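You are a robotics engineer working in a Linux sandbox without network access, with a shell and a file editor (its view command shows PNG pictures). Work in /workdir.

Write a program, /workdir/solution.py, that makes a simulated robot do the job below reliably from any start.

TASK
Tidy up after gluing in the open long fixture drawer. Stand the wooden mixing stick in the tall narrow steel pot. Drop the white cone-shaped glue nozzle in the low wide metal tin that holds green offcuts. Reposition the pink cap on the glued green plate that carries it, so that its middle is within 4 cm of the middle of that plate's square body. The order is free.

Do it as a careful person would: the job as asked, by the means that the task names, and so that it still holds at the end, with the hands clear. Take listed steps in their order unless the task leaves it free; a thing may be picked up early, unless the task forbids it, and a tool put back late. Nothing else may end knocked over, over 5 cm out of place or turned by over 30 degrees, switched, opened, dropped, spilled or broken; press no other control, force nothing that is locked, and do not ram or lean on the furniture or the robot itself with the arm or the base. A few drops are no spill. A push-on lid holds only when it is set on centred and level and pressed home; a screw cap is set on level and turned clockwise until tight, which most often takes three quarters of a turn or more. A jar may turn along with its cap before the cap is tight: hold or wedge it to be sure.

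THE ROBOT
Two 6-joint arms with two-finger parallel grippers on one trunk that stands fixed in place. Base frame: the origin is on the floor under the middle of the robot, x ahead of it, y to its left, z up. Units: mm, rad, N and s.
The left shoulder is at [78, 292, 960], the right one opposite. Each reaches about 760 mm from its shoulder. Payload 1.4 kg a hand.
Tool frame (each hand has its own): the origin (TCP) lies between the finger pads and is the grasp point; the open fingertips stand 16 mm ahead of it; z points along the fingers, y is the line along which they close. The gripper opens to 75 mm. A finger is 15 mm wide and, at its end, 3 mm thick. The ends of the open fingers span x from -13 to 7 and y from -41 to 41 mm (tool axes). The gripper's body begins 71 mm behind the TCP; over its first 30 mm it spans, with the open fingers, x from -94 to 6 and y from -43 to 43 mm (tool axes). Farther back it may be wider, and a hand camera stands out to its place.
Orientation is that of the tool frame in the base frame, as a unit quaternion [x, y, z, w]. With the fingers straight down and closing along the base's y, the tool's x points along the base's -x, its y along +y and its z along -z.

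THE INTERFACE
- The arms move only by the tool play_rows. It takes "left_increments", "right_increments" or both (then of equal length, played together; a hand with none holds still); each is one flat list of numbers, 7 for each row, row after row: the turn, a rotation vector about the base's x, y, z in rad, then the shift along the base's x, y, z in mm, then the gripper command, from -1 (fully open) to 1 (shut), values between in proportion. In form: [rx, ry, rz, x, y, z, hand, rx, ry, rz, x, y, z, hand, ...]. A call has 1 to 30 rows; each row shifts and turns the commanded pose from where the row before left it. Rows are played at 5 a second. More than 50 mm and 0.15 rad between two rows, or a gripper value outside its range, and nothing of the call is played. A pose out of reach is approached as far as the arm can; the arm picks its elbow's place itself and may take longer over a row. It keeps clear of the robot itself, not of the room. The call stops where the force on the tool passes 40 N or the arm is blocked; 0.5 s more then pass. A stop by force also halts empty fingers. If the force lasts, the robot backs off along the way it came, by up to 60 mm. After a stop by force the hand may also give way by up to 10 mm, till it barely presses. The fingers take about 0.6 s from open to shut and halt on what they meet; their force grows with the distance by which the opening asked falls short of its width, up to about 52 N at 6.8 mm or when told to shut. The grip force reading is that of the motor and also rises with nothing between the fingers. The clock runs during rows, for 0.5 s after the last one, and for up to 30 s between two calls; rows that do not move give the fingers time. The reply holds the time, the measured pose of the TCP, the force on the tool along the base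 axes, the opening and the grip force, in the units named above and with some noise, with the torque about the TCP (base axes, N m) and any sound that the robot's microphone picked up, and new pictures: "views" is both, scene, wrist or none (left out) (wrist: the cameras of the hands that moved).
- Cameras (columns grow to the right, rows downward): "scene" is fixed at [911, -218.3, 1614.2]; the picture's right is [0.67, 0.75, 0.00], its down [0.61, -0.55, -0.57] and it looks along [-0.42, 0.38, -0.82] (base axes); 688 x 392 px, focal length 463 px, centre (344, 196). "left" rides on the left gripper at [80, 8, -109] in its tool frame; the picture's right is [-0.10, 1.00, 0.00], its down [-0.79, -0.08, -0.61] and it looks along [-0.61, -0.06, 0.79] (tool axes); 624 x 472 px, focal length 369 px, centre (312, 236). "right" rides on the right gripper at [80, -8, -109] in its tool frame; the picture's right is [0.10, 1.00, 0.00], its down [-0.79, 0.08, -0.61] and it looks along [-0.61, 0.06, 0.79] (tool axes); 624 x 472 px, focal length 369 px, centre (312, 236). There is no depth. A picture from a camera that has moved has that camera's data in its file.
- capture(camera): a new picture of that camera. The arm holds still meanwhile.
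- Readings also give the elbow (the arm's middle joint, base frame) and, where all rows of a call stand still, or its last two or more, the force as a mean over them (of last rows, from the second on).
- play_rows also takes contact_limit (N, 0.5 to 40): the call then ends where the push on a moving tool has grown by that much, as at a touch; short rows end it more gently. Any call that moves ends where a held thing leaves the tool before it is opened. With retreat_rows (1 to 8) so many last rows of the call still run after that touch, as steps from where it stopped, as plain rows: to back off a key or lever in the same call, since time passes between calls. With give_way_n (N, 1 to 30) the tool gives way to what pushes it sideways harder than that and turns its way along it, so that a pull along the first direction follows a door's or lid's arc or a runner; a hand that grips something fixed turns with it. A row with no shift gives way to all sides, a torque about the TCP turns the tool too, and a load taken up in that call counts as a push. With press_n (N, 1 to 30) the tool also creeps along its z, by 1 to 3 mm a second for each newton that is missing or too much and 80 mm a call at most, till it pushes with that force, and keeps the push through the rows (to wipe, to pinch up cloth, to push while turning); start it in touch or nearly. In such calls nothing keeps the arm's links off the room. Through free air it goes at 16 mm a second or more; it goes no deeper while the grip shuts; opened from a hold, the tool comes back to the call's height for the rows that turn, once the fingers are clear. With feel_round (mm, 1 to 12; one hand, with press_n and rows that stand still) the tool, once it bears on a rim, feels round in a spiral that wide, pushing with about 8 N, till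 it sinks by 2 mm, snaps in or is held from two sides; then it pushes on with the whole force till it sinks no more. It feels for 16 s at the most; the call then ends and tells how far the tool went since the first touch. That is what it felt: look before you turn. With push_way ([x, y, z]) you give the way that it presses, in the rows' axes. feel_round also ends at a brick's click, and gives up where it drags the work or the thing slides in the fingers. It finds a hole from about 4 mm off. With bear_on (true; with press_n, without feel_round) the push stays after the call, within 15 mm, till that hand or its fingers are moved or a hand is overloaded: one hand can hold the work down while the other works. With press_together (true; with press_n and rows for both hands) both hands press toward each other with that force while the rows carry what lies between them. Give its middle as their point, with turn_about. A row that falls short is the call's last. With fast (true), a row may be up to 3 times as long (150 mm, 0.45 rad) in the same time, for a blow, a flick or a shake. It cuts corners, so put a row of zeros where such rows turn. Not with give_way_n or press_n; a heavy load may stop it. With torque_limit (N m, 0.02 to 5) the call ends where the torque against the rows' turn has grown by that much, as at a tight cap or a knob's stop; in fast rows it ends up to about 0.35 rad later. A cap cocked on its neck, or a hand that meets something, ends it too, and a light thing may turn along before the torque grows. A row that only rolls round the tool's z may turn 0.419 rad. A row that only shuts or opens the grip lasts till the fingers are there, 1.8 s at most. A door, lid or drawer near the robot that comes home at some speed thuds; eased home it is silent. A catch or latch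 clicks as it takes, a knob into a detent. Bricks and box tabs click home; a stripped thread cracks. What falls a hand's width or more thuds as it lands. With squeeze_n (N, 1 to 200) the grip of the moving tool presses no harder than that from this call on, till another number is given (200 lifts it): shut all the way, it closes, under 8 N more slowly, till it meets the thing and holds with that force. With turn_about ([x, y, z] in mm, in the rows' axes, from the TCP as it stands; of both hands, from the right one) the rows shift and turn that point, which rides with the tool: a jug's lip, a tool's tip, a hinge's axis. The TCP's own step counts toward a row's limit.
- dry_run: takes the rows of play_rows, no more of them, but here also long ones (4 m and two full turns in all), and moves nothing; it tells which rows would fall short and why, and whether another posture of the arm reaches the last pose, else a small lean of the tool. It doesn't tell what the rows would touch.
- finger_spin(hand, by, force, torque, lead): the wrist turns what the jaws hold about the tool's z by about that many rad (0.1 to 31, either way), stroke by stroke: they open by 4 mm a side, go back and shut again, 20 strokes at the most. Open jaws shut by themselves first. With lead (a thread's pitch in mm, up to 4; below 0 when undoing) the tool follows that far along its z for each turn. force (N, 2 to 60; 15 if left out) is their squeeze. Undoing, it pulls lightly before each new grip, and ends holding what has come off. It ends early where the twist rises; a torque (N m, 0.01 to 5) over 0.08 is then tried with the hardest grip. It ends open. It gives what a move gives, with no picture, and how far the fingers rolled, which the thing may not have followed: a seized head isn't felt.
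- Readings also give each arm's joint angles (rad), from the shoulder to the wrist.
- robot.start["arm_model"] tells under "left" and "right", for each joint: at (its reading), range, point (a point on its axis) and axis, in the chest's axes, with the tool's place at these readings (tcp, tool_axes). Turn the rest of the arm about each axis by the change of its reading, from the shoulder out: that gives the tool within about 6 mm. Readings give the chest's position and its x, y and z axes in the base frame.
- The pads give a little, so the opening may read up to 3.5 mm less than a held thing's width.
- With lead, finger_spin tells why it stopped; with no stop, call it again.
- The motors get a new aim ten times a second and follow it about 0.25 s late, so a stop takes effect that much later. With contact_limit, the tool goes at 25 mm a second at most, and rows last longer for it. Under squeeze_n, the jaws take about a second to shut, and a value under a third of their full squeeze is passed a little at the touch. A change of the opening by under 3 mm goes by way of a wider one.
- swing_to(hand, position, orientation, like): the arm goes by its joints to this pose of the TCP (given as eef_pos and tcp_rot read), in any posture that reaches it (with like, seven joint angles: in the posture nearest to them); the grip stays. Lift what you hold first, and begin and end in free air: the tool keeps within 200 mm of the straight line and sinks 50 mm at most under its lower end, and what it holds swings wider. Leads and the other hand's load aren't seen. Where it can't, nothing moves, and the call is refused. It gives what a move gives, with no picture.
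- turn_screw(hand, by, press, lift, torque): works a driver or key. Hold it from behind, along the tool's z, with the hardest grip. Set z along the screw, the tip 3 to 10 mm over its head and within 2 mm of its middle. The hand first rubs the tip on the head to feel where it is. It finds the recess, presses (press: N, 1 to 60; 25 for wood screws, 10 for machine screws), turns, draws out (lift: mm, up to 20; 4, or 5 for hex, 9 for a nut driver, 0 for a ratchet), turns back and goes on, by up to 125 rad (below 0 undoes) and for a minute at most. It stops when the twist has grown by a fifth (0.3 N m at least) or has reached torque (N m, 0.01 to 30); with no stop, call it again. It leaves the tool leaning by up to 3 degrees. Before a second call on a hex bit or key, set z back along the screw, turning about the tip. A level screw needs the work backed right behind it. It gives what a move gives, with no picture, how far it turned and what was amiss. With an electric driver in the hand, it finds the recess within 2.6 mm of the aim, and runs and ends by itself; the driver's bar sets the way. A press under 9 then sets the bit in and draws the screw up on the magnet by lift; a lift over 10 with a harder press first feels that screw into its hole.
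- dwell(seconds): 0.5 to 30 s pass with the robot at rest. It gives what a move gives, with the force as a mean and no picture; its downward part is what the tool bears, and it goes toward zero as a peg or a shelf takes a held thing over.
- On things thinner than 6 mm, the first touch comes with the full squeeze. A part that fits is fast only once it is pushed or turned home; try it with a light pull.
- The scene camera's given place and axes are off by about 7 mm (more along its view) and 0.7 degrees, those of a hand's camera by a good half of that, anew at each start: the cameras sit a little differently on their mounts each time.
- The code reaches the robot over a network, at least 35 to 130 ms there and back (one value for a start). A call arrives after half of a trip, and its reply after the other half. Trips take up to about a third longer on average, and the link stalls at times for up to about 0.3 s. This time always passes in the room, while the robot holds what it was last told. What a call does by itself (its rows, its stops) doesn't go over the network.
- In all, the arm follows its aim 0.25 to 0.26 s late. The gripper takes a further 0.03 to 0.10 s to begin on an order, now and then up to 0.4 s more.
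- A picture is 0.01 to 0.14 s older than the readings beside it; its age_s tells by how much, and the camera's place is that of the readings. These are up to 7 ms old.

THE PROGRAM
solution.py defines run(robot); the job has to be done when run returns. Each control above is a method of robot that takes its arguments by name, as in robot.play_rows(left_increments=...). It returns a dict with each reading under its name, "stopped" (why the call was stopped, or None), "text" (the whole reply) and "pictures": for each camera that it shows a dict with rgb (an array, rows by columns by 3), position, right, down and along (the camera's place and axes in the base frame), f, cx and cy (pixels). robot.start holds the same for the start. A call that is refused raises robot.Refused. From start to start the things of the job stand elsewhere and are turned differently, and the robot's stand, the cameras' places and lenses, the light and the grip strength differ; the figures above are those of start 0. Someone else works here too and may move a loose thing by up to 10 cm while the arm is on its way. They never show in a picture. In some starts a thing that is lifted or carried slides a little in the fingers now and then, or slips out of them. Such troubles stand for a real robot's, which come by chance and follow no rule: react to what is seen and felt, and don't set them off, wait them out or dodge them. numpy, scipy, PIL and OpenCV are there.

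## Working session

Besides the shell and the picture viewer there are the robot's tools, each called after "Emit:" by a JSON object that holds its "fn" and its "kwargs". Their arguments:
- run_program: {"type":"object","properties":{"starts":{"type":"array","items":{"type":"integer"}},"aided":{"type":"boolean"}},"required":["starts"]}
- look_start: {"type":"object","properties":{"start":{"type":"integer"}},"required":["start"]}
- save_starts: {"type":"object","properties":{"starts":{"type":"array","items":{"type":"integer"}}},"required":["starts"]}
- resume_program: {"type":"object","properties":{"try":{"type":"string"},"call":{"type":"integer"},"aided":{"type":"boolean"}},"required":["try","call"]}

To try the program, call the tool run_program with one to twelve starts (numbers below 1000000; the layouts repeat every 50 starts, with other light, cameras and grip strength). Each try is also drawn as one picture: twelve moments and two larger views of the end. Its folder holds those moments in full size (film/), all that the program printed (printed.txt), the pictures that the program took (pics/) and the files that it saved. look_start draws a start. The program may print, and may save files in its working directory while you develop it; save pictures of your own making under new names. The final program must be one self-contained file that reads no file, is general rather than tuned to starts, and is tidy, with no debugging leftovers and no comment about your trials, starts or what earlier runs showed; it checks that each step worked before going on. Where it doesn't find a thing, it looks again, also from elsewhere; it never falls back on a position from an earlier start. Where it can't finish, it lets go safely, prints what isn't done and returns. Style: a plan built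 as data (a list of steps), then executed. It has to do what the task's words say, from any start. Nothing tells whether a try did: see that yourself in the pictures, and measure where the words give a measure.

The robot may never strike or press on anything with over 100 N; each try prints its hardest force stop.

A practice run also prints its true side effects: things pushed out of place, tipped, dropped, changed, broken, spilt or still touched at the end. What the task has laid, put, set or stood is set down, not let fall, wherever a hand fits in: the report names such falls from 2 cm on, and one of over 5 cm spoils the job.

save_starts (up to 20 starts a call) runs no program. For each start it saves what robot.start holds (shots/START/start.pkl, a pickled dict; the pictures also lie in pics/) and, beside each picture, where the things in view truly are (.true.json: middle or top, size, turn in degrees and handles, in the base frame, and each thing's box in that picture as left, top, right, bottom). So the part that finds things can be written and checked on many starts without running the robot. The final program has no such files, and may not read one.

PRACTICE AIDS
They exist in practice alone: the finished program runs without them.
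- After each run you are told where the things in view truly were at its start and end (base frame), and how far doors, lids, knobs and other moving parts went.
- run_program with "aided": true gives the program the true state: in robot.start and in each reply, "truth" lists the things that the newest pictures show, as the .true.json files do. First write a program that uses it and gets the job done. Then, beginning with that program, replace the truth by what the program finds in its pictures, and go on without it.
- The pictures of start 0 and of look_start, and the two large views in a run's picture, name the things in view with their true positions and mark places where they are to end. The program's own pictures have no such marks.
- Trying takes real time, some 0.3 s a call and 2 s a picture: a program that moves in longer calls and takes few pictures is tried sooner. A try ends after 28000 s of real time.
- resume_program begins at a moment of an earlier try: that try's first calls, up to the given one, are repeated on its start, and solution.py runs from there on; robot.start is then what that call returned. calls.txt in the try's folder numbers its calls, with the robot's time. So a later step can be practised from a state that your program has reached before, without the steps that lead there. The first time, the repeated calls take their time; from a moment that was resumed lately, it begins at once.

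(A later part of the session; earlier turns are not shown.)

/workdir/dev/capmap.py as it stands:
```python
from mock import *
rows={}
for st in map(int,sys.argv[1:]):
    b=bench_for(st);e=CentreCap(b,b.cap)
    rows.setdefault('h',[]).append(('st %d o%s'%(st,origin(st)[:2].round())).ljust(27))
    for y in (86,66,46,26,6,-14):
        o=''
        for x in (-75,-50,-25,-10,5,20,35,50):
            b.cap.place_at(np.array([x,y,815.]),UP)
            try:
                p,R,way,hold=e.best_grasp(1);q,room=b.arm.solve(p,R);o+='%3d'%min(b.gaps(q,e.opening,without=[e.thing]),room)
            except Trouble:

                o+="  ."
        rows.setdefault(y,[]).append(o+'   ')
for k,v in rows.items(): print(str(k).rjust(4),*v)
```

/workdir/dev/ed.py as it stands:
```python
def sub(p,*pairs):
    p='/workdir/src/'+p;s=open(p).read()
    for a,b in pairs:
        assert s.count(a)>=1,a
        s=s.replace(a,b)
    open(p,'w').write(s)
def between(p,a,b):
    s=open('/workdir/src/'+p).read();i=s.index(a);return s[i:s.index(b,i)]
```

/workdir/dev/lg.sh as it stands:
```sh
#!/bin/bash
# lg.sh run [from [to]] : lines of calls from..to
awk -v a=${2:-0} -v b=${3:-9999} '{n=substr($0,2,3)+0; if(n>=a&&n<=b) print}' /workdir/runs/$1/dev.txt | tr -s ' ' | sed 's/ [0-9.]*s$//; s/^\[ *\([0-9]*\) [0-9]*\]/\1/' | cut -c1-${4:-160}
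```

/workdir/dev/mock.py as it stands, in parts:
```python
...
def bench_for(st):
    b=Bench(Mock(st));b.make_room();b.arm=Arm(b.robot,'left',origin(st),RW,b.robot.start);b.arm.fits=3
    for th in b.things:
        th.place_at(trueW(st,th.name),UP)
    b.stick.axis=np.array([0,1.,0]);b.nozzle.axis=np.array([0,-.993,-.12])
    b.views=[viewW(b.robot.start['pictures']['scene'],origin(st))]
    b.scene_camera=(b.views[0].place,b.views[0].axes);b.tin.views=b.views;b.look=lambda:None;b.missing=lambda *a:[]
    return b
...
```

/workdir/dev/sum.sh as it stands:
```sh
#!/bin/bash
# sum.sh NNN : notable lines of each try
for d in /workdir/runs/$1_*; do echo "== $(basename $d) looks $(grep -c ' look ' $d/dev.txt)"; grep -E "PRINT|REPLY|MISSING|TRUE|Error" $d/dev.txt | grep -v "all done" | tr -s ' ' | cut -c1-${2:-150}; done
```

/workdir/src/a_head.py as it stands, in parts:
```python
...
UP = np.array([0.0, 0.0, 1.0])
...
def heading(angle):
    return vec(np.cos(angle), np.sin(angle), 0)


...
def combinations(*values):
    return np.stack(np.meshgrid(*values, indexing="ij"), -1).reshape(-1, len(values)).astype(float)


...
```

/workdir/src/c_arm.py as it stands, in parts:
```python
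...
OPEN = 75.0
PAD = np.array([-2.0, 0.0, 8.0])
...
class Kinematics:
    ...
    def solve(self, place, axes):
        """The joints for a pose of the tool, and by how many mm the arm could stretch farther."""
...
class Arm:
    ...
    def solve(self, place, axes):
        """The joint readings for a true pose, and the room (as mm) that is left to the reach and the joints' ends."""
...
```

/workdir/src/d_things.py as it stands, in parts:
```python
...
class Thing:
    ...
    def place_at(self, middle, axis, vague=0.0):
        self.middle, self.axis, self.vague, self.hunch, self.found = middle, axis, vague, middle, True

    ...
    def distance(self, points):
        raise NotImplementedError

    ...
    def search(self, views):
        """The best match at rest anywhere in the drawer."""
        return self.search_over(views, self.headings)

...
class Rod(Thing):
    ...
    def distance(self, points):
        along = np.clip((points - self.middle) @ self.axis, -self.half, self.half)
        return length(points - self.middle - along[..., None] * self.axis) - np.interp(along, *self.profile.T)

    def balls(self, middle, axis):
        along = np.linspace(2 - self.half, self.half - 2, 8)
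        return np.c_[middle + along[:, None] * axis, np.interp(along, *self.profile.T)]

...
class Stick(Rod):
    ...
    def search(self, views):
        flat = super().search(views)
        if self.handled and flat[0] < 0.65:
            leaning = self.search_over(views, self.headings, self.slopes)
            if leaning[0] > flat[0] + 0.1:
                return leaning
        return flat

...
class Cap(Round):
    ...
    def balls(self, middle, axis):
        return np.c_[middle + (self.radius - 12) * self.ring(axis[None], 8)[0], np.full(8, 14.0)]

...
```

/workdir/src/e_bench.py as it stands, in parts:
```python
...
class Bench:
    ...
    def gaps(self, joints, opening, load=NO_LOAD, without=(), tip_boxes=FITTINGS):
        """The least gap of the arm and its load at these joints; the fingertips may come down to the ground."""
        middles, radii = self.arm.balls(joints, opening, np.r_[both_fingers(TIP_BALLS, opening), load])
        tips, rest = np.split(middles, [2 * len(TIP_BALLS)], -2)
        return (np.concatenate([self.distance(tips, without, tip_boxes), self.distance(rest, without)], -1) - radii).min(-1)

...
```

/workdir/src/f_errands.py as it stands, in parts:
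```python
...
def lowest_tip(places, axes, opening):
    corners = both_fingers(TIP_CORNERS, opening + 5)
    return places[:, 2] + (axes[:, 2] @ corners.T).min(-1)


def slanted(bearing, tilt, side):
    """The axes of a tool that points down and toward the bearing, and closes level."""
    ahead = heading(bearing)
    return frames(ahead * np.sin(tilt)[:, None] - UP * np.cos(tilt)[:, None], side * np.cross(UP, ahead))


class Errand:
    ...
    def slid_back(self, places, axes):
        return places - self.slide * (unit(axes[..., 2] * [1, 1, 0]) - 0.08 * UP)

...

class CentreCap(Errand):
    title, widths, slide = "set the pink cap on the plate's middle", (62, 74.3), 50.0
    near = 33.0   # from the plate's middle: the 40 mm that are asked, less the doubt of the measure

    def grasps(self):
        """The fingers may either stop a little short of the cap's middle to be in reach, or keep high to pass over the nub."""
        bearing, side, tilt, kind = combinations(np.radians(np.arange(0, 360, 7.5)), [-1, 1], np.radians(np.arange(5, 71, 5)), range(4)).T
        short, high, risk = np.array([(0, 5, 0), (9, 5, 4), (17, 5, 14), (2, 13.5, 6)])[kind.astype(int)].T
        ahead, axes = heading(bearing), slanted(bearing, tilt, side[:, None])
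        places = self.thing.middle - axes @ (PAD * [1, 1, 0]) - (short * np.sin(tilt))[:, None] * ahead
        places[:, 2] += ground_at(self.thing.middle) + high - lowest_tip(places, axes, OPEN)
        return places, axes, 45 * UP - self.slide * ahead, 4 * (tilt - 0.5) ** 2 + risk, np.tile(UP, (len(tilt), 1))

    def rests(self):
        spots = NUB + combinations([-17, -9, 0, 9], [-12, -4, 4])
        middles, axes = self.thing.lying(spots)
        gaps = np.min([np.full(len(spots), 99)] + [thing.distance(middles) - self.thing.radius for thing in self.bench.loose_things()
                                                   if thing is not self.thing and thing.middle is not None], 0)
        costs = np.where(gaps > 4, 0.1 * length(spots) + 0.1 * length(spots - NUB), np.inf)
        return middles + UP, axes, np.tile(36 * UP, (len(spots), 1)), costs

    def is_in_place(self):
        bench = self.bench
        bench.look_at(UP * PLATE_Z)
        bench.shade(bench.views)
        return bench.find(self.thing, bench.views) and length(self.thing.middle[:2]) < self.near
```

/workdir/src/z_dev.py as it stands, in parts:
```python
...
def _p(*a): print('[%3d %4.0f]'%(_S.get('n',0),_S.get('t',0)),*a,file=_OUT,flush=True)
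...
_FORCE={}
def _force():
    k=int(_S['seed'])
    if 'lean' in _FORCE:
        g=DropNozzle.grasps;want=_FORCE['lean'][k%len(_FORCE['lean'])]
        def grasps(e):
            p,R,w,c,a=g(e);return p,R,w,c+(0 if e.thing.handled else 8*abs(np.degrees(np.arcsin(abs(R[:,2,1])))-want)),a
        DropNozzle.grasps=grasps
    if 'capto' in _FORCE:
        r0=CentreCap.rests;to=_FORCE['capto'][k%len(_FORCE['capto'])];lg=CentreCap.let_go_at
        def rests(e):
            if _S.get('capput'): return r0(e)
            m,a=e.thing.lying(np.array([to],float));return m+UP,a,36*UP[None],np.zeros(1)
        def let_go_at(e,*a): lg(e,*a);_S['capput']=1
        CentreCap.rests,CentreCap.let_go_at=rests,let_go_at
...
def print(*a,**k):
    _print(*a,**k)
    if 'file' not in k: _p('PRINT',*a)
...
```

Emit:
{"fn": "run_program", "kwargs": {"starts": [305,312,319,329,335,338], "aided": true}}

```text
start 305: the program ran to its end; ended at 403 s after 132 calls; force stops 0; side effects: none; picture: runs/038_start305/film.png
truly, at the start (base frame, mm): mixing stick middle [552.0, 20.0, 808.0], turned -45.0 degrees; stick pot middle [422.0, 98.0, 797.0], turned 111.0 degrees; glue nozzle middle [516.0, 160.0, 767.0], turned -45.0 degrees; scrap tin middle [613.0, 247.0, 785.0], turned -34.0 degrees; pink cap middle [688.0, 132.0, 815.0], turned -45.0 degrees; glued right-hand green plate middle [654.0, 13.0, 805.0], turned -45.0 degrees; sprue offcut middle [597.0, 239.0, 779.0], turned -34.0 degrees; sprue offcut middle [614.0, 265.0, 779.0], turned -34.0 degrees; sprue offcut middle [628.0, 237.0, 779.0], turned -34.0 degrees
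truly, at the end (base frame, mm): mixing stick middle [437.0, 112.0, 837.0], turned -68.0 degrees; stick pot middle [423.0, 99.0, 797.0], turned 111.0 degrees; glue nozzle middle [604.0, 230.0, 797.0], turned 54.0 degrees; scrap tin middle [613.0, 247.0, 785.0], turned -34.0 degrees; pink cap middle [691.0, 45.0, 815.0], turned -73.0 degrees; glued right-hand green plate middle [655.0, 13.0, 805.0], turned -45.0 degrees; sprue offcut middle [616.0, 227.0, 769.0], turned -152.0 degrees; sprue offcut middle [628.0, 237.0, 779.0], turned -34.0 degrees; sprue offcut middle [600.0, 241.0, 769.0], turned -52.0 degrees; long fixture drawer middle [697.0, 244.0, 752.0], slid to 420.0 (shut 0.0, open 420.0); rubber stamp middle [230.0, -605.0, 799.0], turned -40.0 degrees; glued left-hand green plate middle [948.0, 307.0, 805.0], turned -45.0 degrees
truly, parts that move: long fixture drawer slides from 0 (shut) to 420 (open) mm: 420 at the start, 420 to 420 on the way, 420 at the end
drop the glue nozzle in the tin: forced drop
stand the mixing stick in the pot: forced drop
all done

start 312: the program ran to its end; ended at 601 s after 176 calls; force stops 0; side effects: none; picture: runs/038_start312/film.png
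truly, at the start (base frame, mm): mixing stick middle [552.0, 20.0, 808.0], turned -45.0 degrees; stick pot middle [431.0, 53.0, 797.0], turned 105.0 degrees; glue nozzle middle [516.0, 160.0, 767.0], turned -45.0 degrees; scrap tin middle [691.0, 350.0, 785.0], turned 83.0 degrees; pink cap middle [688.0, 132.0, 815.0], turned -45.0 degrees; glued right-hand green plate middle [654.0, 13.0, 805.0], turned -45.0 degrees; short fixture drawer middle [556.0, -498.0, 750.0], slid to 0.0 (shut 0.0, open 420.0); ink pad middle [297.0, -700.0, 768.0], turned -45.0 degrees; glued left-hand green plate middle [665.0, -571.0, 805.0], turned -45.0 degrees
truly, at the end (base frame, mm): mixing stick middle [431.0, 36.0, 832.0], turned -134.0 degrees; stick pot middle [431.0, 53.0, 797.0], turned 105.0 degrees; glue nozzle middle [696.0, 348.0, 790.0], turned -32.0 degrees; scrap tin middle [691.0, 350.0, 785.0], turned 83.0 degrees; pink cap middle [693.0, 36.0, 815.0], turned -33.0 degrees; glued right-hand green plate middle [655.0, 13.0, 805.0], turned -45.0 degrees; long fixture drawer middle [697.0, 244.0, 752.0], slid to 419.9 (shut 0.0, open 420.0); sprue offcut middle [674.0, 343.0, 779.0], turned 83.0 degrees; sprue offcut middle [705.0, 339.0, 779.0], turned 83.0 degrees; sprue offcut middle [691.0, 378.0, 780.0], turned 80.0 degrees; short fixture drawer middle [556.0, -498.0, 750.0], slid to 0.0 (shut 0.0, open 420.0); glued left-hand green plate middle [948.0, 307.0, 805.0], turned -45.0 degrees; ink pad middle [297.0, -700.0, 768.0], turned -45.0 degrees; glued left-hand green plate middle [665.0, -571.0, 805.0], turned -45.0 degrees
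truly, parts that move: short fixture drawer slides from 0 (shut) to 420 (open) mm: 0 at the start, 0 to 0 on the way, 0 at the end; long fixture drawer slides from 0 (shut) to 420 (open) mm: 420 at the start, 419.9 to 420 on the way, 419.9 at the end
drop the glue nozzle in the tin: forced drop
stand the mixing stick in the pot: forced drop
all done

start 319: the program ran to its end; ended at 343 s after 120 calls; force stops 0; side effects: none; picture: runs/038_start319/film.png
truly, at the start (base frame, mm): mixing stick middle [517.0, -15.0, 808.0], turned -45.0 degrees; stick pot middle [373.0, 55.0, 797.0], turned -73.0 degrees; glue nozzle middle [480.0, 125.0, 767.0], turned -45.0 degrees; scrap tin middle [573.0, 247.0, 785.0], turned -138.0 degrees; pink cap middle [653.0, 97.0, 815.0], turned -45.0 degrees; glued right-hand green plate middle [619.0, -23.0, 805.0], turned -45.0 degrees; short fixture drawer middle [520.0, -533.0, 750.0], slid to 0.0 (shut 0.0, open 420.0); sprue offcut middle [559.0, 235.0, 779.0], turned -138.0 degrees; sprue offcut middle [569.0, 265.0, 779.0], turned -138.0 degrees; sprue offcut middle [590.0, 242.0, 779.0], turned -138.0 degrees; ink pad middle [261.0, -736.0, 768.0], turned -45.0 degrees; glued left-hand green plate middle [629.0, -606.0, 805.0], turned -45.0 degrees
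truly, at the end (base frame, mm): mixing stick middle [365.0, 40.0, 832.0], turned -33.0 degrees; stick pot middle [374.0, 55.0, 797.0], turned -73.0 degrees; glue nozzle middle [575.0, 239.0, 794.0], turned -164.0 degrees; scrap tin middle [573.0, 247.0, 785.0], turned -138.0 degrees; pink cap middle [657.0, 6.0, 815.0], turned -72.0 degrees; glued right-hand green plate middle [620.0, -23.0, 805.0], turned -45.0 degrees; sprue offcut middle [578.0, 236.0, 769.0], turned -88.0 degrees; sprue offcut middle [570.0, 265.0, 779.0], turned -135.0 degrees; long fixture drawer middle [662.0, 208.0, 752.0], slid to 419.8 (shut 0.0, open 420.0); glued left-hand green plate middle [913.0, 271.0, 805.0], turned -45.0 degrees; short fixture drawer middle [520.0, -533.0, 750.0], slid to 0.0 (shut 0.0, open 420.0); ink pad middle [261.0, -736.0, 768.0], turned -45.0 degrees; glued left-hand green plate middle [629.0, -606.0, 805.0], turned -45.0 degrees
truly, parts that move: short fixture drawer slides from 0 (shut) to 420 (open) mm: 0 at the start, 0 to 0 on the way, 0 at the end; long fixture drawer slides from 0 (shut) to 420 (open) mm: 420 at the start, 419.8 to 420 on the way, 419.8 at the end
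drop the glue nozzle in the tin: forced drop
stand the mixing stick in the pot: forced drop
all done

start 329: the program ran to its end; ended at 599 s after 183 calls; force stops 0; side effects: none; picture: runs/038_start329/film.png
truly, at the start (base frame, mm): mixing stick middle [552.0, -50.0, 808.0], turned -45.0 degrees; stick pot middle [460.0, -25.0, 797.0], turned 30.0 degrees; glue nozzle middle [516.0, 90.0, 767.0], turned -45.0 degrees; scrap tin middle [649.0, 238.0, 785.0], turned -59.0 degrees; pink cap middle [688.0, 61.0, 815.0], turned -45.0 degrees; glued right-hand green plate middle [654.0, -58.0, 805.0], turned -45.0 degrees; sprue offcut middle [631.0, 237.0, 779.0], turned -59.0 degrees; sprue offcut middle [658.0, 222.0, 779.0], turned -59.0 degrees
truly, at the end (base frame, mm): mixing stick middle [461.0, -42.0, 831.0], turned 6.0 degrees; stick pot middle [460.0, -25.0, 797.0], turned 30.0 degrees; glue nozzle middle [650.0, 236.0, 789.0], turned -49.0 degrees; scrap tin middle [649.0, 238.0, 785.0], turned -59.0 degrees; pink cap middle [680.0, -25.0, 815.0], turned -37.0 degrees; glued right-hand green plate middle [654.0, -58.0, 805.0], turned -45.0 degrees; sprue offcut middle [658.0, 222.0, 779.0], turned -59.0 degrees; sprue offcut middle [631.0, 237.0, 779.0], turned -59.0 degrees; long fixture drawer middle [697.0, 173.0, 752.0], slid to 419.9 (shut 0.0, open 420.0); sprue offcut middle [658.0, 254.0, 779.0], turned -60.0 degrees; glued left-hand green plate middle [948.0, 237.0, 805.0], turned -45.0 degrees; rubber stamp middle [230.0, -675.0, 799.0], turned -40.0 degrees
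truly, parts that move: long fixture drawer slides from 0 (shut) to 420 (open) mm: 420 at the start, 419.9 to 420 on the way, 419.9 at the end
drop the glue nozzle in the tin: forced drop
stand the mixing stick in the pot: forced drop
all done

start 335: the program ran to its end; ended at 481 s after 156 calls; force stops 0; side effects: none; picture: runs/038_start335/film.png
truly, at the start (base frame, mm): mixing stick middle [517.0, -15.0, 808.0], turned -45.0 degrees; stick pot middle [431.0, 26.0, 797.0], turned 52.0 degrees; glue nozzle middle [480.0, 125.0, 767.0], turned -45.0 degrees; scrap tin middle [574.0, 219.0, 785.0], turned -162.0 degrees; pink cap middle [653.0, 97.0, 815.0], turned -45.0 degrees; glued right-hand green plate middle [619.0, -22.0, 805.0], turned -45.0 degrees; sprue offcut middle [557.0, 214.0, 779.0], turned -162.0 degrees; sprue offcut middle [577.0, 237.0, 779.0], turned -162.0 degrees; sprue offcut middle [588.0, 208.0, 779.0], turned -162.0 degrees; long fixture drawer middle [662.0, 209.0, 752.0], slid to 420.0 (shut 0.0, open 420.0)
truly, at the end (base frame, mm): mixing stick middle [445.0, 36.0, 831.0], turned -140.0 degrees; stick pot middle [431.0, 26.0, 797.0], turned 52.0 degrees; glue nozzle middle [575.0, 208.0, 794.0], turned -10.0 degrees; scrap tin middle [574.0, 219.0, 785.0], turned -162.0 degrees; pink cap middle [726.0, 34.0, 815.0], turned -49.0 degrees; glued right-hand green plate middle [619.0, -23.0, 805.0], turned -45.0 degrees; sprue offcut middle [575.0, 242.0, 779.0], turned -169.0 degrees; long fixture drawer middle [662.0, 209.0, 752.0], slid to 420.0 (shut 0.0, open 420.0); glued left-hand green plate middle [913.0, 272.0, 805.0], turned -45.0 degrees; short fixture drawer middle [520.0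, -533.0, 750.0], slid to 0.0 (shut 0.0, open 420.0)
truly, parts that move: long fixture drawer slides from 0 (shut) to 420 (open) mm: 420 at the start, 420 to 420 on the way, 420 at the end; short fixture drawer slides from 0 (shut) to 420 (open) mm: 0 at the start, 0 to 0 on the way, 0 at the end
drop the glue nozzle in the tin: forced drop
set the pink cap on the plate's middle: there is no room to take the pink cap and put it down
set the pink cap on the plate's middle: there is no room to take the pink cap and put it down
set the pink cap on the plate's middle: there is no room to take the pink cap and put it down
set the pink cap on the plate's middle: there is no room to take the pink cap and put it down
stand the mixing stick in the pot: forced drop
set the pink cap on the plate's middle: there is no room to take the pink cap and put it down
set the pink cap on the plate's middle: there is no room to take the pink cap and put it down
set the pink cap on the plate's middle: there is no room to take the pink cap and put it down
set the pink cap on the plate's middle: there is no room to take the pink cap and put it down
not done: set the pink cap on the plate's middle

start 338: the program ran to its end; ended at 475 s after 160 calls; force stops 0; side effects: none; picture: runs/038_start338/film.png
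truly, at the start (base frame, mm): mixing stick middle [552.0, -50.0, 808.0], turned -45.0 degrees; stick pot middle [459.0, 2.0, 797.0], turned -31.0 degrees; glue nozzle middle [516.0, 89.0, 767.0], turned -45.0 degrees; scrap tin middle [665.0, 242.0, 785.0], turned -55.0 degrees; pink cap middle [688.0, 61.0, 815.0], turned -45.0 degrees; glued right-hand green plate middle [654.0, -58.0, 805.0], turned -45.0 degrees; short fixture drawer middle [556.0, -568.0, 750.0], slid to 0.0 (shut 0.0, open 420.0); rubber stamp middle [230.0, -675.0, 799.0], turned -40.0 degrees
truly, at the end (base frame, mm): mixing stick middle [458.0, -15.0, 831.0], turned 174.0 degrees; stick pot middle [459.0, 2.0, 797.0], turned -31.0 degrees; glue nozzle middle [660.0, 244.0, 790.0], turned -54.0 degrees; scrap tin middle [665.0, 242.0, 785.0], turned -55.0 degrees; pink cap middle [677.0, -18.0, 815.0], turned -30.0 degrees; glued right-hand green plate middle [654.0, -58.0, 805.0], turned -45.0 degrees; long fixture drawer middle [697.0, 173.0, 752.0], slid to 420.0 (shut 0.0, open 420.0); sprue offcut middle [675.0, 227.0, 779.0], turned -55.0 degrees; sprue offcut middle [647.0, 240.0, 779.0], turned -55.0 degrees; sprue offcut middle [674.0, 258.0, 779.0], turned -53.0 degrees; glued left-hand green plate middle [948.0, 236.0, 805.0], turned -45.0 degrees; short fixture drawer middle [556.0, -568.0, 750.0], slid to 0.0 (shut 0.0, open 420.0); rubber stamp middle [230.0, -675.0, 799.0], turned -40.0 degrees
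truly, parts that move: short fixture drawer slides from 0 (shut) to 420 (open) mm: 0 at the start, 0 to 0 on the way, 0 at the end; long fixture drawer slides from 0 (shut) to 420 (open) mm: 420 at the start, 420 to 420 on the way, 420 at the end
drop the glue nozzle in the tin: forced drop
stand the mixing stick in the pot: forced drop
all done
```

```bash
cd /workdir; dev/sum.sh 038 170 | grep -A12 start335; echo; python - <<'E'
import glob,re,numpy as np
n=0
for d in sorted(glob.glob('/workdir/runs/0*_start*/dev.txt')):
    n+=1
    for l in open(d):
        m=re.search(r'\[ *(\d+) +(\d+)\] +TRUE moved (.*?) \[(.*?)\] -> \[(.*?)\]',l)
        if m:
            a,b=np.fromstring(m[4],sep=' '),np.fromstring(m[5],sep=' ')
            if np.linalg.norm(a-b)>25 and abs(a[2]-b[2])<3 and ('cap' not in m[3] or np.linalg.norm(a[:2]-[-60,70])<3) and ('cap' not in m[3] or np.linalg.norm(b[:2]-[0,5])>15): print(d.split('/')[-2],m[1],m[2],m[3],a,b,round(np.linalg.norm(a-b)))
print(n)
E
```

```text
== 038_start335 looks 39
[ 7 25] TRUE moved pink cap [-60.3 70.2 815. ] -> [ 9.7 75.2 815. ] [0. 0. 1.]
[ 8 26] TRUE moved pink cap [ 9.7 75.2 815. ] -> [ 35.9 77.3 815. ] [0. 0. 1.]
[ 23 135] MISSING ['pink cap']
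[ 39 166] PRINT drop the glue nozzle in the tin: forced drop
[ 40 176] TRUE moved glue nozzle [-203.2 -33. 833. ] -> [-194. 93.6 794. ] [ 0.5 -0.7 0.5]
[ 43 181] PRINT set the pink cap on the plate's middle: there is no room to take the pink cap and put it down
[ 48 195] PRINT set the pink cap on the plate's middle: there is no room to take the pink cap and put it down
[ 55 209] PRINT set the pink cap on the plate's middle: there is no room to take the pink cap and put it down
[ 60 221] PRINT set the pink cap on the plate's middle: there is no room to take the pink cap and put it down
[ 77 252] PRINT stand the mixing stick in the pot: forced drop
[ 78 261] TRUE moved mixing stick [ -85.1 -108.7 868. ] -> [-147.3 -32.3 783. ] [0.9 0.3 0.3]
[130 417] PRINT set the pink cap on the plate's middle: there is no room to take the pink cap and put it down

012_start3 38 107 pink cap [-60.1  69.5 815. ] [-47.4   8.7 815. ] 62
013_start14 11 52 pink cap [-60.3  70.2 815. ] [  6.9  52.5 815. ] 69
020_start20 82 216 stick pot [-187.6 -191.4  797. ] [-197.5 -166.   797. ] 27
020_start27 7 22 pink cap [-60.1  69.5 815. ] [-46.7   6.6 815. ] 64
020_start28 12 83 stick pot [-175.1 -163.8  797. ] [-212.5 -110.8  797. ] 65
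021_start30 11 73 stick pot [-202.4 -167.2  797. ] [-182.6 -109.2  797. ] 61
022_start33 7 24 pink cap [-60.3  70.2 815. ] [-49.7  41.2 815. ] 31
023_start29 7 25 pink cap [-60.1  69.5 815. ] [-10.6  62.4 815. ] 50
023_start31 7 22 pink cap [-59.8  70.2 815. ] [-16.   71.6 815. ] 44
023_start34 122 346 mixing stick [ -77.8 -105.1  808. ] [-59.4 -16.1 807. ] 91
026_start36 45 230 scrap tin [-197.5  239.4  785. ] [-210.9  275.5  785. ] 39
026_start39 6 24 pink cap [-60.3  69.7 815. ] [-49.   41.4 815. ] 30
027_start151 43 164 pink cap [-60.1  70.4 815. ] [  4.2  76.8 815. ] 65
027_start153 8 20 pink cap [-60.1  69.5 815. ] [  4.2  53.2 815. ] 66
029_start151 63 236 glue nozzle [-179.6   35.8  767. ] [-141.4   27.3  767. ] 39
034_start214 6 22 pink cap [-60.3  70.2 815. ] [ 11.8  54.7 815. ] 74
034_start216 7 22 pink cap [-60.3  70.2 815. ] [ 12.5  66.7 815. ] 73
034_start218 12 64 stick pot [-224.9 -201.3  797. ] [-219.9 -134.1  797. ] 67
034_start220 7 20 pink cap [-60.3  70.2 815. ] [-40.5  15.1 815. ] 59
035_start207 58 181 pink cap [-59.6  70.4 815. ] [-32.7  59.1 815. ] 29
035_start214 57 173 pink cap [-60.3  70.2 815. ] [-27.1  62.4 815. ] 34
035_start217 56 196 pink cap [-59.1  70.4 815. ] [-27.3  85.3 815. ] 35
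036_start222 17 93 stick pot [-202.6 -189.1  797. ] [-152.4 -179.9  797. ] 51
037_start253 62 199 mixing stick [ -77.8 -105.1  808. ] [-71.4 -36.6 807. ] 69
038_start305 16 96 mixing stick [ -77.3 -105.6  808. ] [-96.4 -82.3 808. ] 30
038_start329 7 24 pink cap [-60.1  69.5 815. ] [-50.2  41.2 815. ] 30
038_start335 7 25 pink cap [-60.3  70.2 815. ] [  9.7  75.2 815. ] 70
119
```

```bash
cd /workdir; export OMP_NUM_THREADS=1 OPENBLAS_NUM_THREADS=1; python - <<'E'
import sys;sys.path.insert(0,'dev')
from ed import *
sub('f_errands.py',(between('f_errands.py',"class CentreCap","        ahead, axes = heading"),
'''class CentreCap(Errand):
    title, widths, slide = "set the pink cap on the plate's middle", (52, 74.3), 50.0
    near = 33.0   # from the plate's middle: the 40 mm that are asked, less the doubt of the measure
    kinds = np.array([(0, 5, 0), (9, 5, 4), (17, 5, 14), (27, 5, 28), (37, 5, 44), (47, 5, 62), (2, 13.5, 6)])

    def grasps(self):
        """The fingers may stop short of the cap's middle to be in reach, or keep high to pass over the nub, at some risk."""
        bearing, side, tilt, kind = combinations(np.radians(np.arange(0, 360, 7.5)), [-1, 1], np.radians(np.arange(5, 71, 5)),
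                                                 range(len(self.kinds))).T
        short, high, risk = self.kinds[kind.astype(int)].T
'''))
sub('z_dev.py',("    if 'capto' in _FORCE:","""    if 'short' in _FORCE:
        s=_FORCE['short'][k%len(_FORCE['short'])];K=CentreCap.kinds;gr=CentreCap.grasps;_p('FORCED short',s)
        def grasps(e):
            e.kinds=K if e.thing.handled else np.array([(s,5,0)]);p,R,w,c,a=gr(e)
            return p,R,w,c+(0 if e.thing.handled else 200*(R[:,2,2]+.68)**2),a
        CentreCap.grasps=grasps
    if 'capto' in _FORCE:"""))
E
cd dev; python capmap.py 1 8 > /tmp/c1.txt & python capmap.py 3 14 > /tmp/c2.txt; wait; paste /tmp/c1.txt /tmp/c2.txt; cd ..; cat dev/force.sh; dev/force.sh "{'short':[37,47]}"
```

```text
   h st 1 o[717.   5.]           st 8 o[681. -31.]          	   h st 3 o[681. -31.]           st 14 o[646.   5.]         
  86  11 11  1  5  0  .  .  .     10 11 11  6  6  8  4  .   	  86  11 11 11 11  5  0  5  .     13 13 13 12  8  4  4  6   
  66  11 11 11  6  2  .  .  .      9 12 11 10  0  3  .  .   	  66  11 11 11  7  1  3  4  .     13 13 13  9  9  4  5  7   
  46  11 10  5  7  0  6  3  .     12 12  7  6  7  6  2  2   	  46  11 11  7  6  7  6  2  2     13 13 11  6 11  7  1  1   
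  26   8 10  7  8  4  6  0  .     10 15 10  9  9  6  9  2   	  26   9 11 11  9  9  6  9  2     12 13 13 13 13  9  1  4   
   6  19  7  9 11  9  3  7  2     11 12 12 11  6  6  3  6   	   6   8 11 12 11  6  6  3  6     12 12 13 13 13  9  6  4   
 -14  20 11 10 10  6  6  2  5      8 11 12 10  6  2  4  1   	 -14   8 10 10 10  6  2  3  1     13 14 13 12  9 11  6  2   
#!/bin/bash
cd /workdir; ./build.sh; python - "$1" <<'Q'
import sys
s=open('/workdir/solution.py').read()
open('/workdir/solution.py','w').write(s.replace("_FORCE={}","_FORCE="+sys.argv[1]))
Q
1577 solution.py
```

Emit:
{"fn": "run_program", "kwargs": {"starts": [354,357,361,366], "aided": true}}

```text
start 354: the program ran to its end; ended at 294 s after 104 calls; force stops 0; side effects: none; picture: runs/039_start354/film.png
truly, at the start (base frame, mm): mixing stick middle [517.0, -15.0, 808.0], turned -45.0 degrees; stick pot middle [412.0, 48.0, 797.0], turned 116.0 degrees; glue nozzle middle [480.0, 125.0, 767.0], turned -45.0 degrees; scrap tin middle [569.0, 223.0, 785.0], turned 174.0 degrees; pink cap middle [653.0, 97.0, 815.0], turned -45.0 degrees; glued right-hand green plate middle [619.0, -23.0, 805.0], turned -45.0 degrees; rubber stamp middle [194.0, -640.0, 799.0], turned -40.0 degrees; sprue offcut middle [551.0, 225.0, 779.0], turned 174.0 degrees; short fixture drawer middle [520.0, -533.0, 750.0], slid to 0.0 (shut 0.0, open 420.0); sprue offcut middle [576.0, 207.0, 779.0], turned 174.0 degrees; sprue offcut middle [579.0, 238.0, 779.0], turned 174.0 degrees; ink pad middle [261.0, -736.0, 768.0], turned -45.0 degrees; glued left-hand green plate middle [629.0, -606.0, 805.0], turned -45.0 degrees
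truly, at the end (base frame, mm): mixing stick middle [409.0, 31.0, 831.0], turned -11.0 degrees; stick pot middle [412.0, 48.0, 797.0], turned 116.0 degrees; glue nozzle middle [570.0, 220.0, 789.0], turned -40.0 degrees; scrap tin middle [569.0, 223.0, 785.0], turned 174.0 degrees; pink cap middle [655.0, 6.0, 815.0], turned -52.0 degrees; glued right-hand green plate middle [620.0, -23.0, 805.0], turned -45.0 degrees; sprue offcut middle [576.0, 207.0, 779.0], turned 174.0 degrees; long fixture drawer middle [662.0, 209.0, 752.0], slid to 420.0 (shut 0.0, open 420.0); rubber stamp middle [194.0, -640.0, 799.0], turned -40.0 degrees; glued left-hand green plate middle [913.0, 271.0, 805.0], turned -45.0 degrees; short fixture drawer middle [520.0, -533.0, 750.0], slid to 0.0 (shut 0.0, open 420.0); ink pad middle [261.0, -736.0, 768.0], turned -45.0 degrees; glued left-hand green plate middle [629.0, -606.0, 805.0], turned -45.0 degrees
truly, parts that move: short fixture drawer slides from 0 (shut) to 420 (open) mm: 0 at the start, 0 to 0 on the way, 0 at the end; long fixture drawer slides from 0 (shut) to 420 (open) mm: 420 at the start, 420 to 420 on the way, 420 at the end
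set the pink cap on the plate's middle: the pink cap is not in the hand
all done

start 357: the program ran to its end; ended at 316 s after 108 calls; force stops 0; side effects: none; picture: runs/039_start357/film.png
truly, at the start (base frame, mm): mixing stick middle [552.0, 20.0, 808.0], turned -45.0 degrees; stick pot middle [420.0, 107.0, 797.0], turned 27.0 degrees; glue nozzle middle [516.0, 160.0, 767.0], turned -45.0 degrees; scrap tin middle [603.0, 252.0, 785.0], turned 64.0 degrees; pink cap middle [688.0, 132.0, 815.0], turned -45.0 degrees; glued right-hand green plate middle [654.0, 13.0, 805.0], turned -45.0 degrees; rubber stamp middle [230.0, -605.0, 799.0], turned -40.0 degrees; short fixture drawer middle [556.0, -498.0, 750.0], slid to 0.0 (shut 0.0, open 420.0); sprue offcut middle [585.0, 251.0, 779.0], turned 64.0 degrees; sprue offcut middle [613.0, 238.0, 779.0], turned 64.0 degrees; sprue offcut middle [611.0, 269.0, 779.0], turned 64.0 degrees; ink pad middle [297.0, -700.0, 768.0], turned -45.0 degrees; glued left-hand green plate middle [665.0, -571.0, 805.0], turned -45.0 degrees
truly, at the end (base frame, mm): mixing stick middle [419.0, 104.0, 839.0], turned 22.0 degrees; stick pot middle [420.0, 107.0, 797.0], turned 27.0 degrees; glue nozzle middle [602.0, 253.0, 789.0], turned -37.0 degrees; scrap tin middle [603.0, 252.0, 785.0], turned 64.0 degrees; pink cap middle [691.0, 35.0, 815.0], turned -60.0 degrees; glued right-hand green plate middle [654.0, 13.0, 805.0], turned -45.0 degrees; sprue offcut middle [613.0, 238.0, 779.0], turned 64.0 degrees; sprue offcut middle [585.0, 251.0, 779.0], turned 64.0 degrees; long fixture drawer middle [697.0, 244.0, 752.0], slid to 420.0 (shut 0.0, open 420.0); rubber stamp middle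 [230.0, -605.0, 799.0], turned -40.0 degrees; short fixture drawer middle [556.0, -498.0, 750.0], slid to 0.0 (shut 0.0, open 420.0); glued left-hand green plate middle [948.0, 307.0, 805.0], turned -45.0 degrees; ink pad middle [297.0, -700.0, 768.0], turned -45.0 degrees; glued left-hand green plate middle [665.0, -571.0, 805.0], turned -45.0 degrees
truly, parts that move: short fixture drawer slides from 0 (shut) to 420 (open) mm: 0 at the start, 0 to 0 on the way, 0 at the end; long fixture drawer slides from 0 (shut) to 420 (open) mm: 420 at the start, 420 to 420 on the way, 420 at the end
set the pink cap on the plate's middle: the pink cap is not in the hand
all done

start 361: the program ran to its end; ended at 373 s after 119 calls; force stops 0; side effects: none; picture: runs/039_start361/film.png
truly, at the start (base frame, mm): mixing stick middle [482.0, 20.0, 808.0], turned -45.0 degrees; stick pot middle [343.0, 71.0, 797.0], turned 104.0 degrees; glue nozzle middle [445.0, 160.0, 767.0], turned -45.0 degrees; scrap tin middle [634.0, 362.0, 785.0], turned 37.0 degrees; pink cap middle [618.0, 132.0, 815.0], turned -45.0 degrees; glued right-hand green plate middle [583.0, 13.0, 805.0], turned -45.0 degrees; short fixture drawer middle [485.0, -498.0, 750.0], slid to 0.0 (shut 0.0, open 420.0); glued left-hand green plate middle [594.0, -571.0, 805.0], turned -45.0 degrees; sprue offcut middle [617.0, 369.0, 779.0], turned 37.0 degrees; sprue offcut middle [636.0, 344.0, 779.0], turned 37.0 degrees; long fixture drawer middle [627.0, 244.0, 752.0], slid to 420.0 (shut 0.0, open 420.0); sprue offcut middle [648.0, 373.0, 779.0], turned 37.0 degrees
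truly, at the end (base frame, mm): mixing stick middle [360.0, 74.0, 831.0], turned 104.0 degrees; stick pot middle [343.0, 71.0, 797.0], turned 104.0 degrees; glue nozzle middle [631.0, 364.0, 789.0], turned -48.0 degrees; scrap tin middle [634.0, 362.0, 785.0], turned 37.0 degrees; pink cap middle [615.0, 40.0, 815.0], turned -31.0 degrees; glued right-hand green plate middle [584.0, 13.0, 805.0], turned -45.0 degrees; long fixture drawer middle [627.0, 244.0, 752.0], slid to 419.8 (shut 0.0, open 420.0); short fixture drawer middle [485.0, -498.0, 750.0], slid to 0.0 (shut 0.0, open 420.0); sprue offcut middle [636.0, 344.0, 779.0], turned 37.0 degrees; sprue offcut middle [617.0, 369.0, 779.0], turned 37.0 degrees; glued left-hand green plate middle [594.0, -571.0, 805.0], turned -45.0 degrees; glued left-hand green plate middle [878.0, 307.0, 805.0], turned -45.0 degrees
truly, parts that move: short fixture drawer slides from 0 (shut) to 420 (open) mm: 0 at the start, 0 to 0 on the way, 0 at the end; long fixture drawer slides from 0 (shut) to 420 (open) mm: 420 at the start, 419.8 to 420 on the way, 419.8 at the end
set the pink cap on the plate's middle: the pink cap is not in the hand
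all done

start 366: the program ran to its end; ended at 309 s after 110 calls; force stops 0; side effects: none; picture: runs/039_start366/film.png
truly, at the start (base frame, mm): mixing stick middle [517.0, -15.0, 808.0], turned -45.0 degrees; stick pot middle [385.0, 44.0, 797.0], turned 115.0 degrees; glue nozzle middle [480.0, 125.0, 767.0], turned -45.0 degrees; scrap tin middle [646.0, 269.0, 785.0], turned 164.0 degrees; pink cap middle [653.0, 97.0, 815.0], turned -45.0 degrees; glued right-hand green plate middle [619.0, -23.0, 805.0], turned -45.0 degrees; short fixture drawer middle [520.0, -533.0, 750.0], slid to 0.0 (shut 0.0, open 420.0); rubber stamp middle [194.0, -640.0, 799.0], turned -40.0 degrees; sprue offcut middle [629.0, 274.0, 779.0], turned 164.0 degrees; sprue offcut middle [651.0, 251.0, 779.0], turned 164.0 degrees
truly, at the end (base frame, mm): mixing stick middle [374.0, 30.0, 831.0], turned -45.0 degrees; stick pot middle [385.0, 44.0, 797.0], turned 115.0 degrees; glue nozzle middle [648.0, 264.0, 790.0], turned -33.0 degrees; scrap tin middle [646.0, 269.0, 785.0], turned 164.0 degrees; pink cap middle [655.0, 2.0, 815.0], turned -46.0 degrees; glued right-hand green plate middle [620.0, -23.0, 805.0], turned -45.0 degrees; long fixture drawer middle [662.0, 209.0, 752.0], slid to 420.0 (shut 0.0, open 420.0); sprue offcut middle [651.0, 251.0, 779.0], turned 164.0 degrees; sprue offcut middle [629.0, 274.0, 779.0], turned 164.0 degrees; short fixture drawer middle [520.0, -533.0, 750.0], slid to 0.0 (shut 0.0, open 420.0); rubber stamp middle [194.0, -640.0, 799.0], turned -40.0 degrees; glued left-hand green plate middle [913.0, 271.0, 805.0], turned -45.0 degrees
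truly, parts that move: short fixture drawer slides from 0 (shut) to 420 (open) mm: 0 at the start, 0 to 0 on the way, 0 at the end; long fixture drawer slides from 0 (shut) to 420 (open) mm: 420 at the start, 420 to 420 on the way, 420 at the end
set the pink cap on the plate's middle: the pink cap is not in the hand
all done
```

```bash
cd /workdir; for s in 354 357 361 366; do echo == $s; grep -h FORCED runs/039_start$s/dev.txt; n=$(grep "PRINT set the pink" runs/039_start$s/dev.txt | cut -c2-4); dev/lg.sh 039_start$s $((n-9)) $((n+5)) 150 | grep -v "search\|look"; done
```

```text
== 354
[  0    0] FORCED short 47
37 is_in_vessel glue nozzle 2 0.27 err [-0.8 -0.4 0.8] 8deg
37 grasp [-90.4 47.3 822.6] z [0.61, 0.47, -0.64] y [-0.61, 0.79, 0.0] hold [-18.1 -0. 33.5] gap 15 room 79
39 grasp [-92.1 44.8 822.6] z [0.61, 0.47, -0.64] y [-0.61, 0.79, 0.0] hold [-18.1 -0. 33.5] gap 15 room 81
43 miss [-0.1 -0. 0.2 -0. -0.2 -0.1] [-0.9 -0.4 -1. ]
45 TRUE moved pink cap [-60.3 70.2 815. ] -> [-36.3 78.7 815. ] [0. 0. 1.]
45 grip 0 -> 0.1
45 PRINT set the pink cap on the plate's middle: the pink cap is not in the hand
== 357
[  0    0] FORCED short 37
34 is_in_vessel glue nozzle 2 0.30 err [-2.9 -1.1 11. ] 13deg
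34 grasp [-84.6 52.1 822.6] z [0.61, 0.47, -0.64] y [-0.61, 0.79, 0.0] hold [-13.2 0. 27.6] gap 15 room 61
36 grasp [-86.9 49.1 822.6] z [0.61, 0.47, -0.64] y [-0.61, 0.79, 0.0] hold [-13.2 -0. 27.6] gap 15 room 64
40 miss [-0.1 0.3 -0. -0.1 -0.1 0. ] [-0.6 0.6 -2.3]
42 TRUE moved pink cap [-60.3 69.7 815. ] -> [-42.6 80.3 815. ] [0. 0. 1.]
42 grip 0 -> 0.3
42 PRINT set the pink cap on the plate's middle: the pink cap is not in the hand
== 361
[  0    0] FORCED short 47
52 is_in_vessel glue nozzle 2 0.37 err [ 0.3 -0.8 2.3] 9deg
52 grasp [-95. 81.8 822.6] z [0.71, -0.29, -0.64] y [0.38, 0.92, 0.0] hold [-18.1 0. 33.5] gap 15 room 51
54 grasp [-97.6 84.8 822.6] z [0.71, -0.29, -0.64] y [0.38, 0.92, 0.0] hold [-18.1 0. 33.5] gap 15 room 50
58 miss [ 0.2 -0. 0.1 -0.4 -0. 0.3] [ 1.8 -1.6 -0. ]
60 TRUE moved pink cap [-59.8 70.2 815. ] -> [-43.6 66.7 815. ] [0. 0. 1.]
60 grip 0 -> 0.0
60 PRINT set the pink cap on the plate's middle: the pink cap is not in the hand
== 366
[  0    0] FORCED short 47
43 grasp [-89.8 47.2 823.3] z [0.56, 0.43, -0.71] y [-0.61, 0.79, 0.0] hold [-18.7 0. 30.3] gap 16 room 71
48 miss [ 0.1 0.1 -0. 0.2 0.3 0.4] [-0.4 -0.7 -1.1]
51 TRUE moved pink cap [-60.3 70.2 815. ] -> [-46.9 76.6 815. ] [0. 0. 1.]
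51 grip 0 -> 0.0
51 PRINT set the pink cap on the plate's middle: the pink cap is not in the hand
```

```bash
cd /workdir/dev; export OMP_NUM_THREADS=1 OPENBLAS_NUM_THREADS=1; cat > w3.py <<'E'
from mock import *
for st,xy in ((35,(36,77)),(8,(12,67)),(8,(25,60)),(1,(7,53)),(1,(12,67))):
    b=bench_for(st);e=CentreCap(b,b.cap);b.cap.place_at(np.array([*xy,815.]),UP);b.nozzle.middle=None;print('st',st,xy)
    for short,high in ((9,5),(17,5),(17,2),(22,5),(9,13.5),(13,9),(17,9),(9,16)):
        bearing,side,tilt=combinations(np.radians(np.arange(-30,90,2.5)),[-1,1],np.radians(np.arange(25,76,1))).T
        ahead,axes=heading(bearing),slanted(bearing,tilt,side[:,None])
        places=b.cap.middle-axes@(PAD*[1,1,0])-(short*np.sin(tilt))[:,None]*ahead
        places[:,2]+=802+high-lowest_tip(places,axes,OPEN)
        path=np.linspace(e.slid_back(places,axes),places,6);q,room=b.arm.solve(path,axes);room=room.min(0);gap=b.gaps(q,75,without=[b.cap]).min(0)
        i=np.minimum(gap,room).argmax()
        mid,rad=b.arm.balls(q[:,i],75);d=b.distance(mid,[b.cap])-rad;k=np.unravel_index(d.argmin(),d.shape)
        print('  ',short,high,'gap %.0f room %.0f bearing %.0f side %d tilt %.0f'%(gap[i],room[i],np.degrees(bearing[i]),side[i],np.degrees(tilt[i])),'ball',k[1],mid[k].round(),rad[k[1]])
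E
python w3.py
```

```text
st 35 (36, 77)
   9 5 gap -5 room -5 bearing 20 side 1 tilt 56 ball 42 [-112.   31.  816.] 19.0
   17 5 gap -1 room -0 bearing 15 side 1 tilt 56 ball 42 [-122.   43.  816.] 19.0
   17 2 gap -3 room -1 bearing 12 side 1 tilt 56 ball 42 [-124.   50.  813.] 19.0
   22 5 gap 2 room 2 bearing 12 side 1 tilt 56 ball 42 [-128.   49.  816.] 19.0
   9 13.5 gap -2 room -1 bearing 15 side 1 tilt 58 ball 42 [-116.   45.  819.] 19.0
   13 9 gap -1 room -2 bearing 12 side 1 tilt 57 ball 42 [-120.   51.  817.] 19.0
   17 9 gap 0 room 1 bearing 12 side 1 tilt 57 ball 42 [-124.   50.  817.] 19.0
   9 16 gap 0 room 0 bearing 20 side 1 tilt 58 ball 42 [-112.   32.  821.] 19.0
st 8 (12, 67)
   9 5 gap 4 room 6 bearing 12 side 1 tilt 68 ball 42 [-137.   42.  783.] 19.0
   17 5 gap 5 room 6 bearing 12 side 1 tilt 65 ball 13 [ -6.  21. 818.] 3.5
   17 2 gap 4 room 6 bearing 12 side 1 tilt 65 ball 13 [ -6.  21. 815.] 3.5
   22 5 gap 5 room 7 bearing 12 side 1 tilt 64 ball 13 [ -1.  22. 818.] 3.5
   9 13.5 gap 7 room 8 bearing 12 side 1 tilt 69 ball 42 [-137.   42.  789.] 19.0
   13 9 gap 7 room 9 bearing 12 side 1 tilt 68 ball 42 [-141.   41.  787.] 19.0
   17 9 gap 6 room 8 bearing 12 side 1 tilt 66 ball 42 [-185.   32.  796.] 19.0
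   9 16 gap 7 room 8 bearing 12 side 1 tilt 69 ball 42 [-137.   42.  791.] 19.0
st 8 (25, 60)
   9 5 gap -2 room -1 bearing 10 side 1 tilt 70 ball 41 [-117.   40.  804.] 8.0
   17 5 gap -1 room 0 bearing 7 side 1 tilt 68 ball 42 [-183.   41.  787.] 19.0
   17 2 gap -2 room 0 bearing 7 side 1 tilt 68 ball 13 [  3.  16. 815.] 3.5
   22 5 gap -1 room 0 bearing 7 side 1 tilt 66 ball 42 [-188.   40.  792.] 19.0
   9 13.5 gap -3 room 3 bearing 7 side 1 tilt 73 ball 42 [-122.   49.  778.] 19.0
   13 9 gap 0 room 1 bearing 7 side 1 tilt 70 ball 42 [-128.   48.  782.] 19.0
   17 9 gap 2 room 5 bearing 10 side 1 tilt 69 ball 42 [-132.   40.  784.] 19.0
   9 16 gap -3 room 5 bearing 7 side 1 tilt 74 ball 42 [-121.   49.  778.] 19.0
st 1 (7, 53)
   9 5 gap -1 room 1 bearing 28 side 1 tilt 69 ball 42 [-130.   -9.  780.] 19.0
   17 5 gap -1 room 5 bearing 35 side 1 tilt 69 ball 42 [-127.  -31.  780.] 19.0
   17 2 gap -1 room 3 bearing 35 side 1 tilt 68 ball 42 [-127.  -31.  780.] 19.0
   22 5 gap -1 room 5 bearing 38 side 1 tilt 68 ball 42 [-127.  -40.  783.] 19.0
   9 13.5 gap 4 room 5 bearing 20 side 1 tilt 71 ball 42 [-136.   10.  783.] 19.0
   13 9 gap 2 room 2 bearing 28 side 1 tilt 68 ball 42 [-134.  -11.  787.] 19.0
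   17 9 gap 2 room 4 bearing 25 side 1 tilt 67 ball 13 [  8.   8. 821.] 3.5
   9 16 gap 6 room 5 bearing 20 side 1 tilt 71 ball 42 [-136.   10.  786.] 19.0
st 1 (12, 67)
   9 5 gap -4 room -5 bearing 25 side 1 tilt 71 ball 42 [-126.   11.  775.] 19.0
   17 5 gap -1 room -1 bearing 20 side 1 tilt 70 ball 42 [-139.   21.  778.] 19.0
   17 2 gap -2 room -2 bearing 25 side 1 tilt 69 ball 42 [-135.    8.  777.] 19.0
   22 5 gap 1 room 2 bearing 20 side 1 tilt 69 ball 42 [-144.   19.  780.] 19.0
   9 13.5 gap -1 room -1 bearing 25 side 1 tilt 73 ball 42 [-125.   12.  778.] 19.0
   13 9 gap -0 room -1 bearing 25 side 1 tilt 71 ball 42 [-130.   10.  779.] 19.0
   17 9 gap 3 room 0 bearing 25 side 1 tilt 70 ball 42 [-134.    8.  782.] 19.0
   9 16 gap -1 room -0 bearing 20 side 1 tilt 74 ball 42 [-129.   24.  778.] 19.0
```

```bash
cd /workdir; export OMP_NUM_THREADS=1 OPENBLAS_NUM_THREADS=1; python - <<'E'
import sys;sys.path.insert(0,'dev')
from ed import *
sub('f_errands.py',(between('f_errands.py',"class CentreCap","        ahead, axes = heading"),
'''class CentreCap(Errand):
    title, widths, slide = "set the pink cap on the plate's middle", (62, 74.3), 50.0
    near = 33.0   # from the plate's middle: the 40 mm that are asked, less the doubt of the measure
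    kinds = np.array([(0, 5, 0), (9, 5, 4), (17, 5, 14), (2, 13.5, 6), (9, 13.5, 12), (17, 9, 18), (22, 8, 40)])

    def grasps(self):
        """The fingers may stop short of the cap's middle to be in reach, or keep high to pass over the nub, at some risk."""
        bearing, side, tilt, kind = combinations(np.radians(np.arange(-75, 121, 5)), [-1, 1], np.radians(np.r_[5:50:5, 50:76:2]),
                                                 range(len(self.kinds))).T
        short, high, risk = self.kinds[kind.astype(int)].T
'''))
sub('z_dev.py',("np.array([(s,5,0)])","np.array([(*s,0)])"),("200*(R[:,2,2]+.68)**2","400*(R[:,2,2]+.42)**2"))
E
cd dev; sed -i 's/(-75,-50,-25,-10,5,20,35,50)/(-60,-25,-10,5,12,20,28,36)/' capmap.py; time (python capmap.py 1 8 > /tmp/c1.txt & python capmap.py 3 14 > /tmp/c2.txt; wait); paste /tmp/c1.txt /tmp/c2.txt; cd ..; dev/force.sh "{'short':[(17,9),(22,8),(9,13.5)]}"
```

```text
   h st 1 o[717.   5.]           st 8 o[681. -31.]          	   h st 3 o[681. -31.]           st 14 o[646.   5.]         
  86  12  3  2  0  .  .  .  .     12  9  9  3  0  0  0  .   	  86  12 12  6  0  1  0  0  .     13 13 13 10 10  5  4  1   
  66  12  9  1  1  0  .  .  .     12 12 10  5  2  2  1  .   	  66  12 11  8  6  7  4  0  .     14 13 10  9  5  6  4  1   
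  46  12  9  9  4  4  1  .  .     11  8  9  4  7  2  0  .   	  46  12  9  9  4  8  2  0  .     14 12  7  9  8  7  7  3   
  26  12  6  8  6  7  2  0  .     10 10  9 11  8  6  0  .   	  26  12 12  9 11  8  6  1  .     13 14 13 13 11 10  7  4   
   6   9 12 12  9  6  6  0  .     14 12 12 11  8  6  1  .   	   6  13 12 12 11  8  6  2  .     11 14 14 13 13 10  9  8   
 -14  12 12 11  6  7  6  1  .     12 12 10  8  8  3  2  .   	 -14  12 12 11  8  7  3  2  .     11 14 12  9  9  6 10  6   
1577 solution.py
real	1m43.625s
user	2m21.849s
sys	0m13.564s
```

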